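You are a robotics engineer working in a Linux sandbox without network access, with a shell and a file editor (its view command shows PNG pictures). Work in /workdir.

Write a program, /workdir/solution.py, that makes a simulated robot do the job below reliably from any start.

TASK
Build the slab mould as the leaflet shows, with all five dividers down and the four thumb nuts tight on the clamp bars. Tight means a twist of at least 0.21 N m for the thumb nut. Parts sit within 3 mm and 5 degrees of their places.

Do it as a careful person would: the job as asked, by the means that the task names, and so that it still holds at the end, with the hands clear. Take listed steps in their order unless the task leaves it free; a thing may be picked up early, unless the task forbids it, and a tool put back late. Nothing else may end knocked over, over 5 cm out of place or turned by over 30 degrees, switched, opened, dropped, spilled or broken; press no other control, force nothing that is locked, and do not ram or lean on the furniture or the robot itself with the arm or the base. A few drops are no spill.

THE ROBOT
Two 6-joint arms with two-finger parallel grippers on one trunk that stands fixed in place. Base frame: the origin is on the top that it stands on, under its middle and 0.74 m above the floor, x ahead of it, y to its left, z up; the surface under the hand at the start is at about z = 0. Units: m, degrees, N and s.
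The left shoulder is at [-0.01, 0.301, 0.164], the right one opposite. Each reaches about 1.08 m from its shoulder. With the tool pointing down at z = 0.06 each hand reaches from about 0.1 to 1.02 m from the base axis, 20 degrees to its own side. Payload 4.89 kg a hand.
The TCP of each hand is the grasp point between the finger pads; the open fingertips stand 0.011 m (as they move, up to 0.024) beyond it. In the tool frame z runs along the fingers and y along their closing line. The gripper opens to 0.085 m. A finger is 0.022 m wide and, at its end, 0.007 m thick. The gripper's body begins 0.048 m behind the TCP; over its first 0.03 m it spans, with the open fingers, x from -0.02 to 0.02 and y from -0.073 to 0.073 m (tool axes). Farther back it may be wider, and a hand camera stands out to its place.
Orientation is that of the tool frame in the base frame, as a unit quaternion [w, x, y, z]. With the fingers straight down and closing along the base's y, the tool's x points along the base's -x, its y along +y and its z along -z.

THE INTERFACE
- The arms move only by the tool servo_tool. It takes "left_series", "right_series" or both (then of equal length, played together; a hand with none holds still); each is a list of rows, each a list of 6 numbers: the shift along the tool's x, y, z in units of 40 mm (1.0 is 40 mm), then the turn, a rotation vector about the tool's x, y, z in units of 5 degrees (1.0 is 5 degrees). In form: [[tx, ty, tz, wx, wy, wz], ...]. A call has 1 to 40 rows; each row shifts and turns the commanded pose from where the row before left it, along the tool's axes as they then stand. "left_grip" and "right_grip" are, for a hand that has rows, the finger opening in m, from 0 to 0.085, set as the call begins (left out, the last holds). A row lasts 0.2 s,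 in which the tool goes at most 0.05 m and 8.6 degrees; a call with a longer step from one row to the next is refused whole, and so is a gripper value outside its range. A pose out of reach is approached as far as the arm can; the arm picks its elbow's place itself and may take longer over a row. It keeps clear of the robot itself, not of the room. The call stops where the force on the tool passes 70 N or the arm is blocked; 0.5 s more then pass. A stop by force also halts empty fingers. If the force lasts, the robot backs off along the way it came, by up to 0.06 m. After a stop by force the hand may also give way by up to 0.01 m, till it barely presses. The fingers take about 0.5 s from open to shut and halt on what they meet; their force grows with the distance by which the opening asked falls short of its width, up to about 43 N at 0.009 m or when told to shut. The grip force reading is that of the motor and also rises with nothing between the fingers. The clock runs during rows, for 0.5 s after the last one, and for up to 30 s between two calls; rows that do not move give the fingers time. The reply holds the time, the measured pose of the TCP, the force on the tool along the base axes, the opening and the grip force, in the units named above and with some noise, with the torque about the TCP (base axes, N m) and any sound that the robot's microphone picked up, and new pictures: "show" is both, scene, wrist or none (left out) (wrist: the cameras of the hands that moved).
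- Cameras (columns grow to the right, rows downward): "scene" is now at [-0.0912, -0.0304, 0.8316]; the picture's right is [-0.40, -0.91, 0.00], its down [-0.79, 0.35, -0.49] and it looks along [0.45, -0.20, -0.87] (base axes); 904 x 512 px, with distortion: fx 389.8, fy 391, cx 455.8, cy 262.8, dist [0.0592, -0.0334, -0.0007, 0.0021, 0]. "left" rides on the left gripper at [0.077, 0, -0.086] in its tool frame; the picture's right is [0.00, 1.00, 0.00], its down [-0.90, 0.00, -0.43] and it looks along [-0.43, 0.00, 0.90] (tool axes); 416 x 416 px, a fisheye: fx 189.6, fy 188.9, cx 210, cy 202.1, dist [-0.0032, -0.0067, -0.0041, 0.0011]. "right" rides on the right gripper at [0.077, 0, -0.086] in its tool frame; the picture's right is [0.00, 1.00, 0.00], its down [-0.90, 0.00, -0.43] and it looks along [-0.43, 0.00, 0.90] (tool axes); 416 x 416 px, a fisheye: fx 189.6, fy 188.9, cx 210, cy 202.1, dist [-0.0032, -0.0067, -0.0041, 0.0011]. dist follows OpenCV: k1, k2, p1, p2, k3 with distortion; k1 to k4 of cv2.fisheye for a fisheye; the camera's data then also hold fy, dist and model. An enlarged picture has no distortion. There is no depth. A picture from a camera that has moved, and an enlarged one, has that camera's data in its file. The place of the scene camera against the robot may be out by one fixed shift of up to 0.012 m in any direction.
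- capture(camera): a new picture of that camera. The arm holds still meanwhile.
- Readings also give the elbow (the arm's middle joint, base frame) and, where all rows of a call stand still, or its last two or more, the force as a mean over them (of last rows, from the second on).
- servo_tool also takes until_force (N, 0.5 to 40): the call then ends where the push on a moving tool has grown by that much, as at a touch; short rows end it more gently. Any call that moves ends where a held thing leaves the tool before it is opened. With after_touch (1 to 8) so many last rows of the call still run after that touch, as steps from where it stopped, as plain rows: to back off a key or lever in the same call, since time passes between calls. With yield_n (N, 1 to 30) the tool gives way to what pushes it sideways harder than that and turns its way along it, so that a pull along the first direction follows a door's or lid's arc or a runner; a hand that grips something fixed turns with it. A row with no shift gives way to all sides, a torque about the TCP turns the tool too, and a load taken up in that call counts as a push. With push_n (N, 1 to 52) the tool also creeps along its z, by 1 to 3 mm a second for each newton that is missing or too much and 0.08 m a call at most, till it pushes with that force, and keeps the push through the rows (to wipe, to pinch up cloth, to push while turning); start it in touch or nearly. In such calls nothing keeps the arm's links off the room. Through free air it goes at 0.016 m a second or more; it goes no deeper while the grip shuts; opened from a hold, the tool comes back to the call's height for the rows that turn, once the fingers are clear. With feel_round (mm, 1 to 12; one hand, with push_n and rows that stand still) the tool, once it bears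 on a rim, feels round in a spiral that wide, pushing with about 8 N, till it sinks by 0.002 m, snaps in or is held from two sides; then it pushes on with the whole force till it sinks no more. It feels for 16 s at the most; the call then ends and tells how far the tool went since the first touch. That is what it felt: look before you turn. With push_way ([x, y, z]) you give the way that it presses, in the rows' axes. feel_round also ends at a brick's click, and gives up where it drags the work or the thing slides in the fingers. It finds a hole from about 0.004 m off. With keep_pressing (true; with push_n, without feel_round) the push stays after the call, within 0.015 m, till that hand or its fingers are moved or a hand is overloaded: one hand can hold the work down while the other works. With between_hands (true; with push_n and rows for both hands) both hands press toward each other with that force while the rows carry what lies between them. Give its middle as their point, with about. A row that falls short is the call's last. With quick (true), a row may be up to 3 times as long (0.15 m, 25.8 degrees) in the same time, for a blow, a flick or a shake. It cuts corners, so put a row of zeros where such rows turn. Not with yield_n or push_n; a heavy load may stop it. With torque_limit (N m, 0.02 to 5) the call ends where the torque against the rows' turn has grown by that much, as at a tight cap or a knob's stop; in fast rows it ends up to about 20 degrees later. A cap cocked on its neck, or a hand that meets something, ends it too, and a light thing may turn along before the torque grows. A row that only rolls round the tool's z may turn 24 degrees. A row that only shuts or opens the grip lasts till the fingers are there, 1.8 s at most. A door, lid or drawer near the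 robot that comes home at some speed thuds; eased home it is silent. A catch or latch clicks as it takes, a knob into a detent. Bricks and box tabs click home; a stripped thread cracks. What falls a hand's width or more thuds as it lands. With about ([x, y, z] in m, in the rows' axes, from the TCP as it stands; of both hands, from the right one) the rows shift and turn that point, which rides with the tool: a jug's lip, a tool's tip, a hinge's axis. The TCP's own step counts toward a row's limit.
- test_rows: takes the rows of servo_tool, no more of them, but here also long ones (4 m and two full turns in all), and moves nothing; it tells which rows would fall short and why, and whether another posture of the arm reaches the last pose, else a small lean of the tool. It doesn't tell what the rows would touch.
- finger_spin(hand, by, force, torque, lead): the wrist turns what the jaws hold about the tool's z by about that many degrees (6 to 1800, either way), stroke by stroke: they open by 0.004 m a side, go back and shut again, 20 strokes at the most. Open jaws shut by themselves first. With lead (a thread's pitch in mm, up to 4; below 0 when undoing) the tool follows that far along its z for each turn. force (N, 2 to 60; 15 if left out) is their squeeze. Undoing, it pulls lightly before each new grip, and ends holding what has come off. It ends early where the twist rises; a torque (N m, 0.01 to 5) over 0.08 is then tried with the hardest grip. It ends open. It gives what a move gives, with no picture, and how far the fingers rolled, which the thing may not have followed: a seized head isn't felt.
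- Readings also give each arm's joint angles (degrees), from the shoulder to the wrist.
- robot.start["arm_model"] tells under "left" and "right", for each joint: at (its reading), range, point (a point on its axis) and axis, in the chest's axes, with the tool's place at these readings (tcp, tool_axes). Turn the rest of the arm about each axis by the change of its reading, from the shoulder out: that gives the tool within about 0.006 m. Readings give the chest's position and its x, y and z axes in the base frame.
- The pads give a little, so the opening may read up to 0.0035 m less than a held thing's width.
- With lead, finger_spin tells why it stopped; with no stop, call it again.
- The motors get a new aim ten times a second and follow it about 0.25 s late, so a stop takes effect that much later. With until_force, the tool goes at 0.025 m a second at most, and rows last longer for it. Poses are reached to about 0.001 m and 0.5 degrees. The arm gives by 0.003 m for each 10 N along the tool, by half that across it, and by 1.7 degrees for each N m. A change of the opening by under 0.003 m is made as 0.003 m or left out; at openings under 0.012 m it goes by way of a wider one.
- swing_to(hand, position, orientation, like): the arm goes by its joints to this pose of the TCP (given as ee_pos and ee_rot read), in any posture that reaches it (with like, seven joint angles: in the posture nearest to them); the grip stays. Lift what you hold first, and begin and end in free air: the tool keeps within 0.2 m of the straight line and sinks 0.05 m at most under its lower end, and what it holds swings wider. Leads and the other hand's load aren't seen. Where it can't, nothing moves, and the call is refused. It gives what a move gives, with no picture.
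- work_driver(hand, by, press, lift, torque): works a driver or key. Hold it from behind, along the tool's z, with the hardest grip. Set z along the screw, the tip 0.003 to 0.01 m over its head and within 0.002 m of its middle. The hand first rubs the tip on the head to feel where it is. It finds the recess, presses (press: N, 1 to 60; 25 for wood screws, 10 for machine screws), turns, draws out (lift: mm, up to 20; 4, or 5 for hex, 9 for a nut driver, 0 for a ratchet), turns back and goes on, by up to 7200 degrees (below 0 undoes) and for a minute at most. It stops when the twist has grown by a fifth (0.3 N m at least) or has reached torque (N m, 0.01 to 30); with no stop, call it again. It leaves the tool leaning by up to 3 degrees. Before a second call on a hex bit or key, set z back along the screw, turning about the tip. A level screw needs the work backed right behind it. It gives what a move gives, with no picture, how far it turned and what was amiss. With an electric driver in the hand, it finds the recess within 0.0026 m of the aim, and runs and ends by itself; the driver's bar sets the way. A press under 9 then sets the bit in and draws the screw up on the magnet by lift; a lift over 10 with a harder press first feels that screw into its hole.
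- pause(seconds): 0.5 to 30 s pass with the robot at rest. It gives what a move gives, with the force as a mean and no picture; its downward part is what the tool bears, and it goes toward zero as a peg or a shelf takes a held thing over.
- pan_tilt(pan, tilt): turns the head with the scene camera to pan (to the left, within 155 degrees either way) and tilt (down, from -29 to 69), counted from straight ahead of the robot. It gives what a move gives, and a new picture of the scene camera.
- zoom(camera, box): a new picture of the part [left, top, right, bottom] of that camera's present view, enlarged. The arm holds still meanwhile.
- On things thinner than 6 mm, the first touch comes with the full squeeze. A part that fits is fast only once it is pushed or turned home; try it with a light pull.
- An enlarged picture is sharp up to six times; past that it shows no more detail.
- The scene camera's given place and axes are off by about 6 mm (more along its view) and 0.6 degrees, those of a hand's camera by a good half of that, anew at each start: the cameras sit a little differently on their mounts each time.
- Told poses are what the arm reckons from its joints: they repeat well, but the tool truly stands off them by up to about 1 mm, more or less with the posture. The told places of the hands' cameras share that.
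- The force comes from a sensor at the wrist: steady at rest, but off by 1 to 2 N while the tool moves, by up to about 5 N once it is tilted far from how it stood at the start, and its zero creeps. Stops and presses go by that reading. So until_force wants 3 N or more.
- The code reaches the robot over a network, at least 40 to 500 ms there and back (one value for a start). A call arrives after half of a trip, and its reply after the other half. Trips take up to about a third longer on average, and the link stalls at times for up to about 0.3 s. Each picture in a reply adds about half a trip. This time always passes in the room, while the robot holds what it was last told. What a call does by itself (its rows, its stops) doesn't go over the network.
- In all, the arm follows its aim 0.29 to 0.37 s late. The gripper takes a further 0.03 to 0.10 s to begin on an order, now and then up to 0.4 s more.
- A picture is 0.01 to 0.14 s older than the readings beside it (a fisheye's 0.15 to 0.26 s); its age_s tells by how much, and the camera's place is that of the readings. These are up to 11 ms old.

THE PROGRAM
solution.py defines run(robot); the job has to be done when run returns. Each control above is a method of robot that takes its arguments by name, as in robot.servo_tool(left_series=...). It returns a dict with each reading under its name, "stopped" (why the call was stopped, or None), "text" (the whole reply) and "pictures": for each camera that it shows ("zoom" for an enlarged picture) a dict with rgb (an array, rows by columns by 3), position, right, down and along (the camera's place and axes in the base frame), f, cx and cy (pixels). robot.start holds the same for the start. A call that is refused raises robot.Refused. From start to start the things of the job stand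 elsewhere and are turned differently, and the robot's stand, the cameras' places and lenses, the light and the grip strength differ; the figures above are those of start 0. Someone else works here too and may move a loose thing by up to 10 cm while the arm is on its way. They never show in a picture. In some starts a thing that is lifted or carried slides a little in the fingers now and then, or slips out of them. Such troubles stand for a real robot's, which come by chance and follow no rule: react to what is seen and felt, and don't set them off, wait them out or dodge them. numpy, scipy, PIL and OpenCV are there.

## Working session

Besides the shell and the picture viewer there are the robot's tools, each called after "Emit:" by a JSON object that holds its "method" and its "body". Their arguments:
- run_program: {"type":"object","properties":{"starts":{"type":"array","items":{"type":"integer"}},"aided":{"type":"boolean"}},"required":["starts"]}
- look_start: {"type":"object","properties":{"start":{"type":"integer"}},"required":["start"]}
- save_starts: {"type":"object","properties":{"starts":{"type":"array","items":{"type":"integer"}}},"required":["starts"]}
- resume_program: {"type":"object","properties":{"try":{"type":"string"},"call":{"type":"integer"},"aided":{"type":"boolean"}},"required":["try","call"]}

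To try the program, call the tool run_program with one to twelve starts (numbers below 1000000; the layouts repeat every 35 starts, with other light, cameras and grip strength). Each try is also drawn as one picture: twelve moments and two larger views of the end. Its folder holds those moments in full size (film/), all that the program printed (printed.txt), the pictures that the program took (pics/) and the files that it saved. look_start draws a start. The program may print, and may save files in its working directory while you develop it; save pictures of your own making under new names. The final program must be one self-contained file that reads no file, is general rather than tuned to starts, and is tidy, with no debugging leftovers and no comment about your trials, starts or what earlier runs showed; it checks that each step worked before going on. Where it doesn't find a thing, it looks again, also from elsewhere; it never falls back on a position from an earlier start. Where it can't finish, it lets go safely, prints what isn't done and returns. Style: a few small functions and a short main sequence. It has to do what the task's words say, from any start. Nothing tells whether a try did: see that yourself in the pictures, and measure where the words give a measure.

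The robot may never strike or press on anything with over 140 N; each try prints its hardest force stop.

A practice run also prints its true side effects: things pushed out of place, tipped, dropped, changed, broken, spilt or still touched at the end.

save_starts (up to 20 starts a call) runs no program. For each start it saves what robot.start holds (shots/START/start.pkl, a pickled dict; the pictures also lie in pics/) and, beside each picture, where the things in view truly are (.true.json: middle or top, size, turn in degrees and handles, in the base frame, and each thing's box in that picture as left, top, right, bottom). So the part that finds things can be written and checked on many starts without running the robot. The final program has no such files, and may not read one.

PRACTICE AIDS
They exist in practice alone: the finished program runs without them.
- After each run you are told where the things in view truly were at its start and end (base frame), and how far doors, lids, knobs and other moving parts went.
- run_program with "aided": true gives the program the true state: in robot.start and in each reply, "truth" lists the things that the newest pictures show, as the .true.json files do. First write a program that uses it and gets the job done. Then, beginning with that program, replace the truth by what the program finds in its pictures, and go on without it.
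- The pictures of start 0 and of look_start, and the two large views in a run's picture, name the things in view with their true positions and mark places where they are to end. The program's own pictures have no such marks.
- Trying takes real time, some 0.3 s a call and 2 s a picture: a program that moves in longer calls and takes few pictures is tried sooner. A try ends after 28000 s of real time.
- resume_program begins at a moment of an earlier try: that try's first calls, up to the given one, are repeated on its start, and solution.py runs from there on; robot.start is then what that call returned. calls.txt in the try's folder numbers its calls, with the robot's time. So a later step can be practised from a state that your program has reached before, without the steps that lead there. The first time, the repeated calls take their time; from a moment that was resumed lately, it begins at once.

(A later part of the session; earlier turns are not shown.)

```bash
cd /workdir; cat src/40_plan.py src/45_look.py; cat dev/hook.py; cat b.sh
```

```text
# ---------------------------------------------------------------- ways through the air

TOO_RISKY = 3.    # a cost of 1 stands for touching, and each further 1 for a millimetre of overlap
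CRUISE = .125     # the height at which a hand or its load passes over the things on the table
HIGH = .38        # the height of a hand that looks over the table or waits


def price(depth, margin):
    return np.clip(1 + depth / margin, 0, 1) + np.maximum(depth, 0) / MM


def risk(bench, arm, hands, opening, load=NO_LOAD, part=None, margin=.005, others=None):
    """The cost of each pose of a hand. With a part named, that part and the load may touch things."""
    balls, own = arm.linkage.balls(hands, opening, load)
    others = arm.other.linkage.column if others is None else others
    things = bench.overlap(balls[:, len(load) if part else 0:], bench.boxes(part))
    return np.maximum(price(things, margin), price(3 * np.maximum(own, ball_overlap(balls, others) + .008), .075))


def around(arm, radius, bearing, z, yaw, pitch=0., roll=0.):
    """A hand's pose, given from the arm's column."""
    x, y, _ = arm.linkage.shoulder
    return pose(x + radius * np.cos(np.radians(bearing)), y + radius * np.sin(np.radians(bearing)), z, yaw, pitch, roll)


def polar(arm, T):
    """The arguments of around for a pose, with the yaw unwound as the wrist has it."""
    x, y, _ = T[:3, 3] - arm.linkage.shoulder
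    _, pitch, roll = Rotation.from_matrix(T[:3, :3]).as_euler("ZYX", degrees=True)
    yaw = arm.linkage.heading(T) + arm.linkage.twist(T)
    return np.array([np.hypot(x, y), np.degrees(np.arctan2(y, x)), T[2, 3], yaw, pitch, roll])


def ways(arm, start, goal, height):
    """Ways from start to goal, the plainest first: up, round the arm's column, down."""
    a, b = polar(arm, start), polar(arm, goal)
    for extra, radius, early in itertools.product((0, .08, .2, .35), (None, .36, .43, .5, .28), (None, 1, 0)):
        stops = np.array([a, a, a, a, b, b, b, b])
        stops[1:7, 2] = np.maximum(stops[1:7, 2], height + extra)
        if radius:
            stops[2:6, 0] = radius
        if early is not None:
            stops[3:5, 3:] = (b if early else a)[3:]
        way = []
        for p, q in zip(stops, stops[1:]):
            out, turn, up = (q - p)[:3]
            count = int(np.ceil(max(norm([out, np.radians(turn) * max(p[0], q[0]), up]) / .047, norm((q - p)[3:]) / 8)))
            way += [around(arm, *p + (q - p) * (i + 1) / count) for i in range(count)]
        yield way or [goal]


def route(bench, arm, start, goal, opening, load=NO_LOAD, others=None):
    """The safest way from start to goal, as (cost, poses)."""
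    hang = max([TIP] + [T[2, 3] - z + r - .005 for T in (start, goal) for *_, z, r in carried(T, load)])
    first, last = risk(bench, arm, [start, goal], opening, load, margin=.025, others=others)
    best = np.inf, np.inf, None
    for way in ways(arm, start, goal, CRUISE + hang):
        dense = [T for A, B in zip([start, *way], way) for T in between(A, B, .025, 9)]
        costs = risk(bench, arm, dense, opening, load, margin=.025, others=others)
        score = costs.max() + .3 * costs.mean() + .004 * len(way)
        if score < best[0]:
            best = score, costs.max(), way
        if costs.max() < max(first, last, .2) + .1:
            break
    return max(last, best[1] - max(0, first - 1)), best[2]


def stand_aside(bench, arm, swept):
    """Move the idle arm out of the space (balls) that the other one needs."""
    swept = swept[np.unique(np.round(swept / .02), axis=0, return_index=True)[1]]
    spots = np.array([arm.aim] + [around(arm, radius, bearing, z, bearing - 20 * arm.linkage.sign)
                                  for radius in (.3, .42) for bearing in range(-100, 101, 10) for z in (HIGH, .62)])
    crowding = price(ball_overlap(arm.linkage.balls(spots, arm.opening, arm.load)[0], swept) + .008, .04)
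    costs = crowding + risk(bench, arm, spots, arm.opening, arm.load, margin=.03) + norm(
        spots[:, :3, 3] - arm.aim[:3, 3], axis=1) / 2
    if crowding[0] < .2:
        return
    for i in np.argsort(costs)[:30]:
        if i == 0:
            break
        cost, way = route(bench, arm, arm.aim, spots[i], arm.opening, arm.load, arm.other.body())
        if cost < TOO_RISKY:
            travel(arm, way)
            break


def travel(arm, way, **options):
    stop = arm.move(*way, **options)
    if stop:
        raise Trouble(f"the {arm.side} arm was stopped on its way ({stop})")


def go(bench, arm, goal, then=(), grip=None, alone=True):
    """Take a hand to a pose in free air; if alone, with the other arm clear of that and of the poses that follow."""
    opening, limit = max(arm.opening, grip or 0), TOO_RISKY + max(0, bench.setbacks - 2)
    cost, way = route(bench, arm, arm.aim, goal, opening, arm.load)
    if cost < limit:
        if alone:
            stand_aside(bench, arm.other, arm.linkage.balls([*way, *then], opening, arm.load)[0].reshape(-1, 4))
        cost, way = route(bench, arm, arm.aim, goal, opening, arm.load, arm.other.body())
    if cost >= limit:
        raise NoWay(f"the {arm.side} arm has no free way")
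    stop = arm.move(*way, grip=grip)
    if stop and "left the tool" not in stop:
        bench.bumps.append((arm.pose @ pose(z=.12), np.array([.01, .01, .12])))
    if stop:
        raise Trouble(f"the {arm.side} arm was stopped on its way ({stop})")


# ---------------------------------------------------------------- choosing grips

LOOK, LOOK_OPENING = .085, .06    # how far back from its grip a hand looks at a part, and how wide open
THIN = .005    # parts lower than this are gripped with the fingertips resting on what they lie on
TIPPING = {NUT_ON_SIDE: (45, 0, .006), NUT_ON_HEAD: (36, .0045, .003)}    # the hand's lean; the knob's place on the pads
Grip = namedtuple("Grip", "cost arm part hand opening hold")    # hand: its pose in the part's frame; hold: the reverse
Plan = namedtuple("Plan", "cost grip slot turn opening")


def holds(kind, leaning=False, makeshift=False):
    """Ways to hold a part, as (cost, pose of the hand in the part's frame). Makeshift ones serve only to take it
    out of a tight spot."""
    if kind in TIPPING:
        full, aside, depth = TIPPING[kind]
        return [(2.5 * (lean < full), pose(z=kind.step[2, 3], pitch=lean) @ pose(-aside * np.sign(lean), 0, TIP - depth, flip))
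                for lean in (full, 0, 18, -18, -36) for flip in (0, 180)]
    offsets = [x for x in (0, .029, -.029, .056, -.056, .075, -.075) if abs(x) < (.3 + .05 * leaning) * kind.length]
    pitches = (0, 12, -12, 24, -24, 36, -36) if makeshift or leaning and kind is not NUT else (0,)
    rolls = (0, 6, -6, 12, -12) if makeshift and kind in (BAR, NUT) else (0,)
    flips, z = ((0,), .012) if kind is NUT else ((0, 180), max(kind.height - .014, .0105))
    if kind in LYING.values():
        z, pitches = (z - .004, pitches) if kind.height > THIN else (.0065, (0,))
    found = []
    for x, flip, pitch, roll in itertools.product(offsets, flips, pitches, rolls):
        hand = pose(x, 0, z + (.15 * abs(pitch) + .25 * abs(roll)) * MM, flip, pitch, roll) @ pose(z=TIP - .008)
        end = apply(inv(hand), (kind.length / 2 * (1 if flip else -1), 0, kind.height)) - EYE
        blind = kind.foot > 0 and end[0] < .6 * end[2]    # the divider's end would be out of the camera's sight
        found.append((abs(x) / .05 + abs(pitch - 3) / 25 + abs(roll) / 8 + 1.5 * blind, hand))
    return found


def site_costs(bench, arm, part, hands):
    """Cost and finger opening for each pose of a hand that takes or leaves a part."""
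    hands, width = np.array(hands), part.kind.width
    openings = width + np.array([.014, .007] if width > .01 else [.014])
    low = np.array([risk(bench, arm, hands, opening, part=part) + .4 * i for i, opening in enumerate(openings)])
    back = [risk(bench, arm, hands @ pose(z=z), opening, part=part)
            for z, opening in ((.025, openings[-1]), (LOOK, LOOK_OPENING))]
    return np.max([low.min(0), *back], 0) + abs(arm.linkage.twist(hands)) / 400, openings[low.argmin(0)]


def grips(bench, arm, part, options):
    """The best grip on a part for each way to hold it."""
    spins = [pose(yaw=yaw) for yaw in (range(0, 360, 15) if part.kind in (NUT, NUT_ON_HEAD) else (0,))]
    hands = np.array([[spin @ G for spin in spins] for _, G in options])
    costs, openings = [a.reshape(hands.shape[:2]) for a in site_costs(bench, arm, part, part.pose @ hands.reshape(-1, 4, 4))]
    return [Grip(cost + costs[i, j], arm, part, hands[i, j], openings[i, j], inv(G))
            for i, (j, (cost, G)) in enumerate(zip(costs.argmin(1), options))]


def easy_grips(bench, part, arms):
    """The grips by which a part can be got hold of at all, the best first."""
    found = [grip for arm in arms for grip in grips(bench, arm, part, holds(part.kind, True, True))]
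    return sorted((grip for grip in found if grip.cost < 2 * TOO_RISKY), key=lambda grip: grip.cost)


def plans(bench, arm, parts, slots, leaning):
    """For each part and slot, the ways in which an arm can take the one to the other."""
    kind = parts[0].kind
    options = holds(kind, leaning)
    turns = {SIDE: (0,), END: (0,), NUT: range(0, 360, 20)}.get(kind, (0, 180))
    takes = {part: grips(bench, arm, part, options) for part in parts}
    for slot in slots:
        ends = [(i, turn) for i in range(len(options)) for turn in turns]
        seat = bench.base.pose @ SEATS[kind][slot]
        costs, openings = site_costs(bench, arm, Part(kind, seat), [seat @ pose(yaw=turn) @ options[i][1] for i, turn in ends])
        if kind is NUT:    # the hand needs room to turn on clockwise
            costs += np.mean([np.minimum(np.roll(costs, step), 3) for step in range(1, 9)], 0)
        for part, ((i, turn), cost, opening) in itertools.product(parts, zip(ends, costs, openings)):
            distance = gap(arm.aim, part.pose)[0] + gap(part.pose, seat)[0]
            yield Plan(takes[part][i].cost + cost + distance / 3, takes[part][i], slot, turn, opening)


def over(T):
    return raised(T, CRUISE - T[2, 3])


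def carrying_cost(bench, grip, T):
    """What it costs, beyond the grips, to carry a part to a pose."""
    arm, part = grip.arm, grip.part
    load = carried(grip.hold, part_balls(part.kind))
    start, goal = part.pose @ grip.hand @ pose(z=LOOK), over(T) @ inv(grip.hold)
    ends = risk(bench, arm, [goal, T @ inv(grip.hold)] + [start] * (not arm.held), part.kind.width, load, part).max()
    return max(0, (ends if ends > TOO_RISKY else max(ends, route(bench, arm, start, goal, part.kind.width, load)[0])) - .8)


def best_plan(bench, parts, slots, arms, upright=False):
    """The next part to build in, chosen so that the other parts of its kind can follow."""
    best = {}
    for leaning in (False, True):
        found = sorted((plan for arm in arms for plan in plans(bench, arm, parts, slots, leaning)), key=lambda p: p.cost)
        for pair in itertools.product(parts, slots):
            for plan in [plan for plan in found if (plan.grip.part, plan.slot) == pair][:12]:
                if pair in best and plan.cost > best[pair].cost - .2:
                    break
                if plan.cost < 2 * TOO_RISKY:
                    seat = bench.base.pose @ SEATS[parts[0].kind][plan.slot] @ pose(yaw=plan.turn)
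                    plan = plan._replace(cost=plan.cost + carrying_cost(bench, plan.grip, seat))
                best[pair] = min(best.get(pair, plan), plan, key=lambda p: p.cost)
        table = [[min(best[part, slot].cost, 8 + best[part, slot].cost / 1e3) for slot in slots] for part in parts]
        chosen = [best[parts[i], slots[j]] for i, j in zip(*linear_sum_assignment(table))]
        if max(plan.cost for plan in chosen) < 2 or upright or parts[0].kind is NUT:
            break
    return min(chosen, key=lambda plan: plan.cost)


# ---------------------------------------------------------------- looking round

def peek(bench, arm, goals):
    """A picture from the first of the poses that leaves the arm some room, as a list of one or none."""
    for goal, cost in zip(goals, risk(bench, arm, goals, .085, arm.load, margin=.025)):
        with suppress(NoWay):
            if cost < .85:
                go(bench, arm, goal, grip=None if arm.held else .085)
                return [arm.look()]
    return []


def look_about(bench, T, height, count, radius=.075):
    """Pictures from all round a place, taken as they are asked for."""
    arms = sorted(bench.arms, key=lambda arm: abs(polar(arm, T)[0] - .42))
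    for turn in (np.arange(count) / count + .38 * next(bench.rounds)) * 2 * np.pi:
        x, y = T[:2, 3] + radius * np.array([np.cos(turn), np.sin(turn)])
        for arm in arms:
            yaw = polar(arm, T)[1] - 20 * arm.linkage.sign
            views = peek(bench, arm, [pose(x, y, height + more, yaw + twist) @ pose(.06)
                                      for more in (0, .06, .14) for twist in (0, 60, -60, 120, -120)])
            if views:
                yield views[0]
                break


def find_base_and_room(bench, views):
    if not bench.base:
        bench.base = next((Part(BASE, T) for T in sightings(views, BASE)), None)
    if bench.base and len(bench.room) < 5:
        bench.room = find_room(views, bench.base.pose)


def look_round(bench):
    """Pictures from high over the whole table, each round from slightly different places."""
    left, right = bench.arms
    shift, views = .15 * (next(bench.rounds) * .38 % 1), []
    for arm in bench.arms:
        views += peek(bench, arm, [pose(*arm.aim[:2, 3], HIGH)])
    for x, y in ((.32, 0), (.46, .15), (.32, .28), (.44, .42)):
        views += peek(bench, left, [pose(x + more, y - shift / 2, HIGH) for more in (0, .08)])
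    for x, y in zip(itertools.cycle((.35, .47)), np.arange(shift - .12, -1.2, -.15)):
        find_base_and_room(bench, views)
        end = bench.room[-1][0][1, 3] + .62 if bench.room else -.42
        if y > end - .15 * (1 + bench.ready):
            views += peek(bench, right, [pose(x + more, max(y, end), HIGH) for more in (0, .08, -.08)])
    if not bench.base:
        raise Trouble("the base is not to be seen")
    return views


def calibrate(bench, arm):
    """Find how a hand's camera sits on its mount, from pictures of the base taken with the hand turned."""
    radius, bearing, *_ = polar(arm, bench.base.pose)
    views = []
    for twist, z, aside in ((-80, .2, .04), (0, .16, -.04), (80, .22, .02)):
        yaw = bearing + twist - 10 * arm.linkage.sign
        views += peek(bench, arm, [around(arm, np.clip(radius, .32 + more, .8 - more), bearing + swing, z + more, yaw)
                                   @ pose(.04, aside) for swing in (0, 20, -20) for more in (0, .06, .12)])
    if len(views) < 2:
        raise NoWay(f"the {arm.side} hand cannot look at the base")
    mount, base = arm.mount, bench.base.pose
    looks = [(view, lambda x, camera=view.camera, edges=BASE.edges[view.sees(apply(base, BASE.edges[:, 2]), bench.boxes())]:
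              apply(inv(camera @ pose(*x[:6])) @ base @ pose(x[6], x[7], 0, x[8]), edges)) for view in views]
    x, good = refine(looks, [.004] * 3 + [.4] * 3 + [.005, .005, 2], (12, 8, 5, 3, 2, 2))
    if good.mean() < .85:
        raise Trouble("the pictures of the base do not agree")
    arm.mount = mount @ pose(*x[:6])
    bench.move_base(base @ pose(x[6], x[7], 0, x[8]))


def survey(bench, kind):
    """Measure the built boards of a kind in enlarged pictures; they have play in their seats."""
    for view in look_about(bench, bench.base.pose, .21, 2, .02):
        if bench.track_mould(view):
            for part in bench.built(kind):
                T, share = fit([view.arm.zoom(view, apply(part.pose, (0, 0, kind.height)), 80)], kind.edges, part.pose,
                               dict(x=.002, y=.002, yaw=.5), bench.boxes(part), dict(x=.003, y=.002))
                if share > .7:
                    part.seat, part.pose = inv(bench.base.pose) @ T, T




# ======== dev wrapper
import sys as _sys, pickle as _pk, time as _time, traceback as _tb, os as _os
_G=globals()
_CFG=__CFG__
class _Rec:
    def __init__(s,robot):
        s._r=robot; s.start=robot.start; s.Refused=robot.Refused; s.n=_CFG.get('call',0); s.last=robot.start
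        s._f=open('rec.pkl','wb'); s._dump(('start',{'call':s.n},robot.start))
    def _dump(s,e):
        r=e[2]
        if isinstance(r,dict) and r.get('pictures'):
            r=dict(r); r['pictures']={k:dict(p,rgb=cv2.imencode('.png',p['rgb'],[cv2.IMWRITE_PNG_COMPRESSION,1])[1]) for k,p in r['pictures'].items()}
        _pk.dump((e[0],e[1],r),s._f); s._f.flush()
    def __getattr__(s,name):
        if name.startswith('__'): raise AttributeError(name)
        def call(**k):
            s.n+=1
            if s.n>_CFG.get('call',0)+_CFG.get('most',1100) or _os.path.exists('/workdir/dev/STOP'): print('GUARD');raise _Done
            if (name in('capture','zoom') or 'show' in k) and _B: _save('v%d'%s.n)
            try: r=getattr(s._r,name)(**k)
            except s._r.Refused as e:
                s._dump((name,k,str(e))); print('   #',s.n,name,'REFUSED',e); raise
            s._dump((name,k,r)); _show(s.n,name,k,r); s.last=r
            return r
        return call
def _e6(T): return '[%.1f %.1f %.1f | %.1f %.1f %.1f]'%(*T[:3,3]*1e3,*Rotation.from_matrix(T[:3,:3]).as_euler('ZYX',degrees=True))
def _show(n,name,k,r):
    x={a:b for a,b in r.items() if not a.startswith(('left_','right_','left joints','right joints','chest','head','stops so far','stopped in')) and a not in('text','stopped','time_s','truth','pictures')}
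    if name in('capture','zoom','test_rows','pan_tilt'): print('   #',n,name,x or ''); return
    for side in ('left','right'):
        if side+'_series' in k or k.get('hand')==side:
            o=' '.join('%s=%s'%(a.replace(side+'_',''),round(b,4) if isinstance(b,float) else b) for a,b in k.items() if 'series' not in a and a not in('hand',)).replace('show=wrist','LOOK')
            w,a,b,c=r[side+'_ee_rot'];T=frame(Rotation.from_quat([a,b,c,w]).as_matrix(),r[side+'_ee_pos'])@TOOL
            print('   #',n,'t%.0f'%r['time_s'],side[0].upper(),len(k.get(side+'_series',[])),o,_e6(T),'F',*r.get(side+'_mean force',r[side+'_wrist_force']),'M',*r[side+'_moment'],'w%.1f'%(r[side+'_gripper_width']*1e3),('STOP '+r['stopped'].split('): ')[-1].split(';')[0][:70].replace('the force on the tool changed by as much as was asked','touch')) if r['stopped'] else '',('EXTRA '+str(x)) if x else '')
Bench.found=None;_B=[];_CK=[None];_none=None
class _P(_pk.Pickler):
    def persistent_id(s,o):
        if isinstance(o,_Rec): return 'robot'
        if type(o).__name__=='function' and '<' in o.__qualname__: return '_none'
        if isinstance(o,Kind): return ([k for k,v in _G.items() if v is o]+['LYING[%s]'%k for k,v in _G.items() if v is o.standing])[0]
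        if isinstance(o,type) and _G.get(o.__name__) is o: return o.__name__
        if isinstance(o,np.ndarray) and o.size>1e5 and not (s.full and o.shape==GRID_SHAPE): return 'big'
def _save(tag):
    import io
    f=io.BytesIO();p=_P(f);p.full=tag[0]=='c';p.dump(_B[0])
    if _CK[0] is None:_CK[0]=open('ck.pkl','wb')
    _pk.dump((tag,__import__('zlib').compress(f.getvalue(),1)),_CK[0]);_CK[0].flush()
def _load(run,tag,robot=None):
    import io,glob,zlib
    f=open(glob.glob(f'/workdir/runs/{run}*/ck.pkl')[0],'rb')
    while True:
        t,d=_pk.load(f)
        if t==tag: break
    u=_pk.Unpickler(io.BytesIO(zlib.decompress(d)));u.persistent_load=lambda n:robot if n=='robot' else np.ones(GRID_SHAPE) if n=='big' else eval(n,_G)
    return u.load()
def _fmt(a):
    if isinstance(a,Kind): return a.name
    if isinstance(a,Part): return a.kind.name+_e6(a.pose)
    if isinstance(a,Arm): return a.side
    if isinstance(a,Plan): return 'plan %.1f slot%d turn%d %s'%(a.cost,a.slot,a.turn,_fmt(a.grip))
    if isinstance(a,Grip): return 'grip %.1f %s %s hand%s o%.0f'%(a.cost,a.arm.side,_fmt(a.part),_e6(a.hand),a.opening*1e3)
    if isinstance(a,np.ndarray) and a.shape==(4,4): return _e6(a)
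    if isinstance(a,(float,np.floating)): return '%.3f'%a
    if isinstance(a,(int,str,bool,np.bool_)): return str(a)
    return ''
def _trace(owner,name,before=None,after=None):
    if not (name in owner if isinstance(owner,dict) else hasattr(owner,name)): return
    f=owner[name] if isinstance(owner,dict) else getattr(owner,name)
    def g(*a,**k):
        if before: before(*a)
        r=f(*a,**k)
        if after: after(r,*a)
        return r
    owner.__setitem__(name,g) if isinstance(owner,dict) else setattr(owner,name,g)
def _say(name): return lambda *a:print('>',name,*[s for s in map(_fmt,a) if s])
class _Done(BaseException): pass
def _step(b):
    kind=next((k for k in ORDER if b.open_slots(k)),BASE)
    n=b.arms[0].robot.n;print('=====',kind.name,'call',n,'t',b.readings['time_s'],'cpu %.0f'%_time.process_time());_save('c%d'%n)
    if _CFG.get('stop')==kind.name or _CFG.get('stop')=='lost' and not b.lost and not any(a.errand for a in b.arms): raise _Done
def _stock(r,b,*a):
    print('  room',*[_e6(T) for T,_ in b.room]);print('  base',_e6(b.base.pose),'clutter',(b.clutter==0).sum())
    for k in ORDER: print('  stock',k.name,*[_e6(p.pose) for p in b.loose(k)])
def _install():
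    for n in 'inspect take build_in calibrate look_round set_down slide move_aside back_off put_aside wiggle recover hand_over drag_clear survey'.split(): _trace(_G,n,_say(n))
    _trace(_G,'next_step',_step);_trace(Bench,'take_stock',None,_stock)
    _trace(_G,'calibrate',None,lambda r,b,a:print('  mount',_e6(a.mount),_e6(b.base.pose)))
    _trace(_G,'fit',None,lambda r,*a:_G.__setitem__('_share',r[1]))
    _trace(_G,'locate',None,lambda r,*a:_G.__setitem__('_share',r[1]))
    _trace(_G,'measure_hold',None,lambda r,a,*v:print('      hold',_e6(a.hold),'%.2f'%_share))
    _trace(_G,'nudge',lambda a,h,g:print('      err',_e6(inv(g)@h@a.hold)))
    _trace(Bench,'confirm',None,lambda r,b,v,p,*a:print('      confirm',_fmt(p),'%.2f'%_share))
    _trace(Bench,'measure_mould',None,lambda r,b,*a:print('      mould %.2f'%r,_e6(b.base.pose),*['%s%d(%.1f %.1f %.1f)'%(p.kind.name[0],p.slot,*(inv(SEATS[p.kind][p.slot])@p.seat)[:2,3]*1e3,wrap(yaw_of(inv(SEATS[p.kind][p.slot])@p.seat),180)) for p in b.built() if p.kind in(SIDE,END,LONG)]))
    _trace(_G,'press_home',None,lambda r,*a:print('excess %.1f'%(r*1e3)));_trace(_G,'spin_tight',None,lambda r,*a:print('tight',r))
    _trace(_G,'resting',None,lambda r,*a:print('      found',r[0].name,(r[0].size*1e3).round(),r[0] is NUT_ON_HEAD,_e6(r[1])))
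    _lk=likeliest
    def lk(found,near,least):
        found=list(found);print('      cands',*['%.2f%s t%.0f'%(s,(T[:3,3]*1e3).round(),tilt_of(T)) for s,T in sorted(found,key=lambda f:-f[0])[:5]]);return _lk(found,near,least)
    _G['likeliest']=lk
    _trace(Trouble,'__init__',lambda s,*a:print('!! TROUBLE',*a))
    def true(kind,near):
        T=_B[0].readings.get('truth') or [];T=T['things'] if isinstance(T,dict) else T
        t=min([t for t in T if t['name']==kind.name],key=lambda t:norm(t['centre']-near[:3,3]),default=None)
        return t and '%s yaw %d tilt %d'%(np.round(np.array(t['centre'])*1e3),t['yaw'],t['tilt'])
    _G['_true']=true
    _trace(_G,'resting',None,lambda r,k,T:print('      TRUE',true(k,T)))
    if 'chaos' in _CFG:
        rng=[];lf=lift;mv=Arm.move
        def dice(p):
            if not rng: rng.append(np.random.default_rng([_CFG.get('seed',0),int(abs(_B[0].base.pose[1,3])*1e6)]))
            return rng[0].random()<p
        def fall(a,way):
            print('CHAOS',a.held.kind.name);a.follow(way,grip=a.opening+.004);a.grip(0)
            if not a.feels(a.held.kind): raise Trouble('chaos: left the tool')
        def lift2(a):
            if a.held not in _B[0].lost and a.held.kind.name in _CFG.get('kinds',a.held.kind.name) and dice(_CFG['chaos']):
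                end=a.aim@pose(z=LOOK);travel(a,[a.aim@pose(z=rng[0].uniform(.035,.085))],until_force=12);fall(a,[a.aim]);travel(a,[end])
            else: lf(a)
        _G['lift']=lift2
    if 'code' in _CFG: exec(open('/workdir/dev/'+_CFG['code']).read(),_G)
_run=run
def run(robot):
    out=_sys.stdout; _sys.stdout=open('o.txt','w',buffering=1)
    np.set_printoptions(precision=2,suppress=True,linewidth=200)
    R=_Rec(robot);_install();init=Bench.__init__
    def make(b,robot):
        if 'call' in _CFG:
            b.__dict__.update(_load(_CFG['run'],_CFG.get('tag','c')+str(_CFG['call']),R).__dict__);_G['get_ready']=lambda b:None
            if 'clutter' in _CFG: b.clutter=_load(_CFG['run'],'c%d'%_CFG['clutter']).clutter
            for a in b.arms: a.__dict__.setdefault('errand',None)
            b.__dict__.setdefault('lost',[]);b.__dict__.setdefault('setbacks',0);b.ready=True;b.found=None
        else: init(b,robot)
        _B.append(b)
    Bench.__init__=make
    try: _run(R)
    except _Done: pass
    except Exception: print(_tb.format_exc()); print(_tb.format_exc()[-300:],file=out)
    print('END t',_B[0].readings['time_s'],'cpu %.0f'%_time.process_time())
    _sys.stdout=out
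#!/bin/sh
# usage: b.sh "dict(stop='thumb nut',run='017',call=12)"
cd /workdir; cat src/*.py dev/hook.py | python3 -c "import sys;print(sys.stdin.read().replace('__CFG__',sys.argv[1]))" "${1:-dict()}" > solution.py; cp solution.py dev/core.py; python3 -c "import solution" && rm -rf __pycache__
```

```bash
cd /workdir; cat dev/g3.py dev/g6.py dev/tb.py dev/g4.py dev/ed.py dev/ln.sh dev/sm.py
```

```text
from tb import *
TB=pickle.load(open('tb1.pkl','rb'))
TOPS=np.concatenate([ring(x/MM,y/MM,92,3.4,8) for x,y,_ in STUDS])
def marks(view,p):
    return MARKS[p.kind] if p.kind in MARKS and (inv(p.pose)@view.camera)[1,3]>.05 else p.kind.edges
def mm2(self,view,boxes=(),doubt=0.):
    edges = np.concatenate([BASE.edges,TOPS] + [apply(part.seat, marks(view,part)) for part in self.built()])
    T, share = fit([view], edges, self.base.pose, dict(x=.005, y=.005, z=.0005, yaw=2), self.boxes() + list(boxes),
                   dict(x=doubt, y=doubt, yaw=300 * doubt) if doubt else None)
    if share > .7:
        self.move_base(T)
        for part in self.built(SIDE) + self.built(END) + self.built(LONG):
            S, good = fit([view], marks(view,part), part.pose, dict(x=.001, y=.001, yaw=.25), self.boxes() + list(boxes), dict(x=.004,y=.0015))
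            if good > .7:
                part.seat = inv(T) @ S
        self.move_base(raised(T, -T[2, 3]))
    SH.append(share)
    return share
old=Bench.measure_mould;SH=[]
def run1(fs,kinds=('end board','long divider','cross divider'),show=True):
  R=[]
  for e in TB:
    if e['kind'] not in kinds: continue
    m=re.search(r'# (\d+) t\d+ . 1 LOOK.*\n(?: +[a-z].*\n)*.*until_force=6',e['text'])
    if not m: continue
    ho=[float(x) for x in re.search(r'hold \[(.*)\]',e['text']).group(1).replace('|','').split()];hold=pose(*np.array(ho[:3])*MM,*ho[3:])
    _,_,vl=mk(e['views'][int(m.group(1))]);P=vl.hand@hold
    w=[x for x in re.findall(r'> wiggle \w+ (.*)',e['text']) if len(x.split())==3]
    sl,tu=map(int,re.search(r'slot(\d) turn(\d+)',e['text']).groups());o=[]
    for f in fs:
        Bench.measure_mould=f
        b,a,v=mk(e['views'][e['n']]);a.held.pose=v.hand@hold;k=a.held.kind
        b.track_mould(v,[a.held.box]);T=target(b,k,SEATS[k][sl]@pose(yaw=tu))
        s=np.sign(hold[0,0]);E=np.array([(-s*k.length/2,0,0),(s*k.length/2,0,0)]);d=(apply(inv(T)@P,E)-E)/MM*s
        o.append([d[0,0],d[0,1],d[1,1]])
    R.append((e['kind'][:5],len(w),e['run'][:3]+'/'+e['run'][9:]+'@%d'%e['n'],np.array(o),SH[-1] if SH else 0))
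  for r in sorted(R,key=lambda r:r[:2]):
    if show: print(r[0],r[1],'%-12s'%r[2],' | '.join('%5.1f %5.1f %5.1f'%tuple(x) for x in r[3]),'%.2f'%r[4])
  for k in ('end b','long ','cross'):
    A=np.array([r[3] for r in R if r[0]==k and r[1]==0]);
    if len(A): print(k,len(A),'rms',np.sqrt((A**2).mean(0)).round(2).tolist(),'mean',A.mean(0).round(2).tolist())
if __name__=='__main__': run1([old,mm2])
from g5 import *
def hs3(arm, view):
    kind, T = arm.held.kind, view.hand @ arm.hold
    across = np.ptp(kind.edges[..., 0], axis=1) < .1 * MM
    edges = np.repeat(kind.edges, 1 + 2 * across * (kind is END), 0)
    spread = dict(x=.001, y=.0005, yaw=.3)
    best, share = fit([view], edges, T, spread, reaches=(3, 2, 2))
    for free, gain in ((dict(x=.0004,z=.002), .06), (dict(x=.003, z=.002, pitch=3), .15)):
        if share < 1 - gain:
            S, better = max((fit([view], edges, raised(T, -z * MM), {**spread, **free}, reaches=(4, 3, 2, 2))
                             for z in range(0, 15, 3)), key=lambda f: f[1] - 2 * gap(f[0], T)[0])
            if better > share + gain:
                best, share = S, better
    return best, share
go1([held_solid,hs3],['end board','side board','clamp bar'])
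# test bed: collect (bench, view) for each insertion: pinch view, line-up view, later views, previous free view
from rv import *
import glob,re,pickle,io,zlib,sys,core
def cks(run):
    f=open(glob.glob(f'/workdir/runs/{run}/ck.pkl')[0],'rb');D={}
    while True:
        try: t,d=pickle.load(f)
        except Exception: return D
        if t[0]=='v': D[int(t[1:])]=d
def unp(d):
    u=pickle.Unpickler(io.BytesIO(zlib.decompress(d)));u.persistent_load=lambda n:None if n in('robot','big') else eval(n,core._G);return u.load()
def mk(e):
    d,side,p,r=e;b=unp(d);b.readings.update(r);a=[a for a in b.arms if a.side==side][0];p=dict(p);p['rgb']=cv2.imdecode(p['rgb'],1)
    return b,a,View(p,a)
def collect(run):
    C=calls(run);D=cks(run);t=open(f'/workdir/runs/{run}/o.txt').read();out=[]
    def ent(n):
        name,k,r=C[n];return D[n],k.get('camera',list(r['pictures'])[0]),list(r['pictures'].values())[0],{a:b for a,b in r.items() if a not in('pictures','text')}
    pos=[m.start() for m in re.finditer('> build_in',t)]
    for p in pos:
        blk=t[p:].split('=====')[0];kind=re.search(r'(left|right) ([a-z ]+)\[',blk).group(2)
        before=[int(x) for x in re.findall(r'# (\d+) t\d+ . 1 LOOK',t[:p])][-2:]
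        free=[int(x) for x in re.findall(r'# (\d+) t\d+ . 1 LOOK.*\n +mould',t[:p])][-1:]
        ns=[int(x) for x in re.findall(r'# (\d+) (?:t\d+ . 1 LOOK|zoom)',blk)]
        if not ns or run=='037_start69' and 420<ns[0]<930: continue
        out.append(dict(run=run,kind=kind,n=ns[0],text=blk,free=ent(free[0]) if free else None,nfree=free,straddle=ent(before[0]),pinch=ent(before[1]),views={n:ent(n) for n in ns}))
    import rv;rv._R.clear()
    return out
if __name__=='__main__':
    runs=[d.split('/')[-1] for pre in sys.argv[2:] for d in sorted(glob.glob(f'/workdir/runs/{pre}*'))]
    pickle.dump([e for r in runs for e in collect(r)],open(sys.argv[1],'wb'))
import pickle,re,sys,numpy as np
TB=pickle.load(open('tb1.pkl','rb'))
for e in TB:
    if e['kind'][:4] in sys.argv[1:] and 'wiggle' in e['text']:
        t=e['text'];print('##',e['run'],e['n'],e['kind'],re.search(r'slot\d',t).group(0),re.search(r'hand\[.*?\]',t).group(0),re.search(r'hold .*',t).group(0),re.search(r'mould.*\] ?(.*)',t).group(1)[:72])
        hz=float(re.search(r'hold \[\S+ \S+ (\S+)',t).group(1));P0=None
        t=t[t.rindex('LOOK',0,t.index('until_force=6'))-20:]
        for l in t.split('\n'):
            m=re.search(r'# (\d+) t\d+ . (\d+) (.*?) ?\[(\S+) (\S+) (\S+) \| (\S+) (\S+) (\S+)\] F (\S+) (\S+) (\S+) M (\S+) (\S+) (\S+) w\S+(.*)',l)
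            if not m: continue
            if 'grip' in m.group(3): break
            v=np.array(m.groups()[3:15],float);y=np.radians(v[3]);R=np.array([[np.cos(y),np.sin(y)],[-np.sin(y),np.cos(y)]])
            if P0 is None: P0=v;continue
            if m.group(3).startswith('until'): print('   sink'+m.group(3)[11:],m.group(16).strip()[:4],end='');continue
            if m.group(2)=='2': continue
            d=v-P0;print('   wig' if m.group(2)=='30' else '','xy %.1f %.1f z %.1f F %.1f %.1f %.1f Mp %.2f;'%(*R@d[:2],v[2]+hz,*R@d[6:8],d[8],(R@d[9:11])[1]),end='')
        print()
def sub(f,a,b):
    f=f if '/' in f else __import__('glob').glob(f'/workdir/src/{f}*')[0]
    s=open(f).read();assert s.count(a)==1,(s.count(a),a);open(f,'w').write(s.replace(a,b))
def cut(f,a,b,new):
    f=f if '/' in f else __import__('glob').glob(f'/workdir/src/{f}*')[0]
    s=open(f).read();assert s.count(a)==1,(s.count(a),a);i=s.index(a);j=s.index(b,i+1) if b else len(s);open(f,'w').write(s[:i]+new+s[j:])
#!/bin/sh
# ln.sh run from to
awk -v a=$2 -v b=$3 '/^   # /{n=$2} n>=a&&n<=b' /workdir/runs/$1/o.txt | sed 's/  */ /g; s/-0\.0 /0 /g; s/ 0\.0 / 0 /g; s/-\?0\.0\]/0]/g' | cut -c1-${4:-150}
import sys,glob,re
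for pat in sys.argv[1:]:
  for d in sorted(glob.glob(f'/workdir/runs/{pat}' + ('' if 'start' in pat else '*'))):
    print('##',d.split('/')[-1]);n=0;line=[];kind=None
    for l in open(d+'/o.txt'):
        m=re.match(r'\s+# (\d+)',l)
        if m:
            n=int(m[1]);s=re.search(r'STOP (.*?)( EXTRA|$)',l.rstrip());x=re.search(r'EXTRA (.*)',l)
            if s and not s[1].startswith(('touch','it sank','the twist at the wrist rose to')): line.append(f'#{n} STOP {s[1][:45]};')
            if x and not re.match(r"\{'(fingers rolled': [\d.]+, 'strokes': \d+\}|the \w+ tool went since)",x[1]): line.append(f'#{n} {x[1][:110]};')
            if 'REFUSED' in l: line.append(l.strip()[:150])
        elif l.startswith('====='):
            k=l.split()[1][:2];line.append(('\n ' if k!=kind and len(' '.join(line).split('\n')[-1])>80 else '')+f'{k}@{l.split()[4]}');kind=k
        elif l.startswith('CHAOS'): line.append('\n  CHAOS@%d'%n)
        elif l.strip().startswith('TRUE'): line.append('t'+l.split()[-1])
        elif 'no free way' in l: line.append('nw') if line[-1:]!=['nw'] else 0
        elif l.startswith('!!'): line.append(f'!{n} '+l[11:].strip()[:60]+';')
        elif re.match(r'> (slide|set_down|look_round|put_aside|wiggle|recover|hand_over|drag_clear)',l): line.append(f'[{l.split()[1]}@{n}]')
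        elif l.startswith(('END','Not done','Done')) or 'Error' in l: line.append(l.strip())
    print(' ',*line)
```

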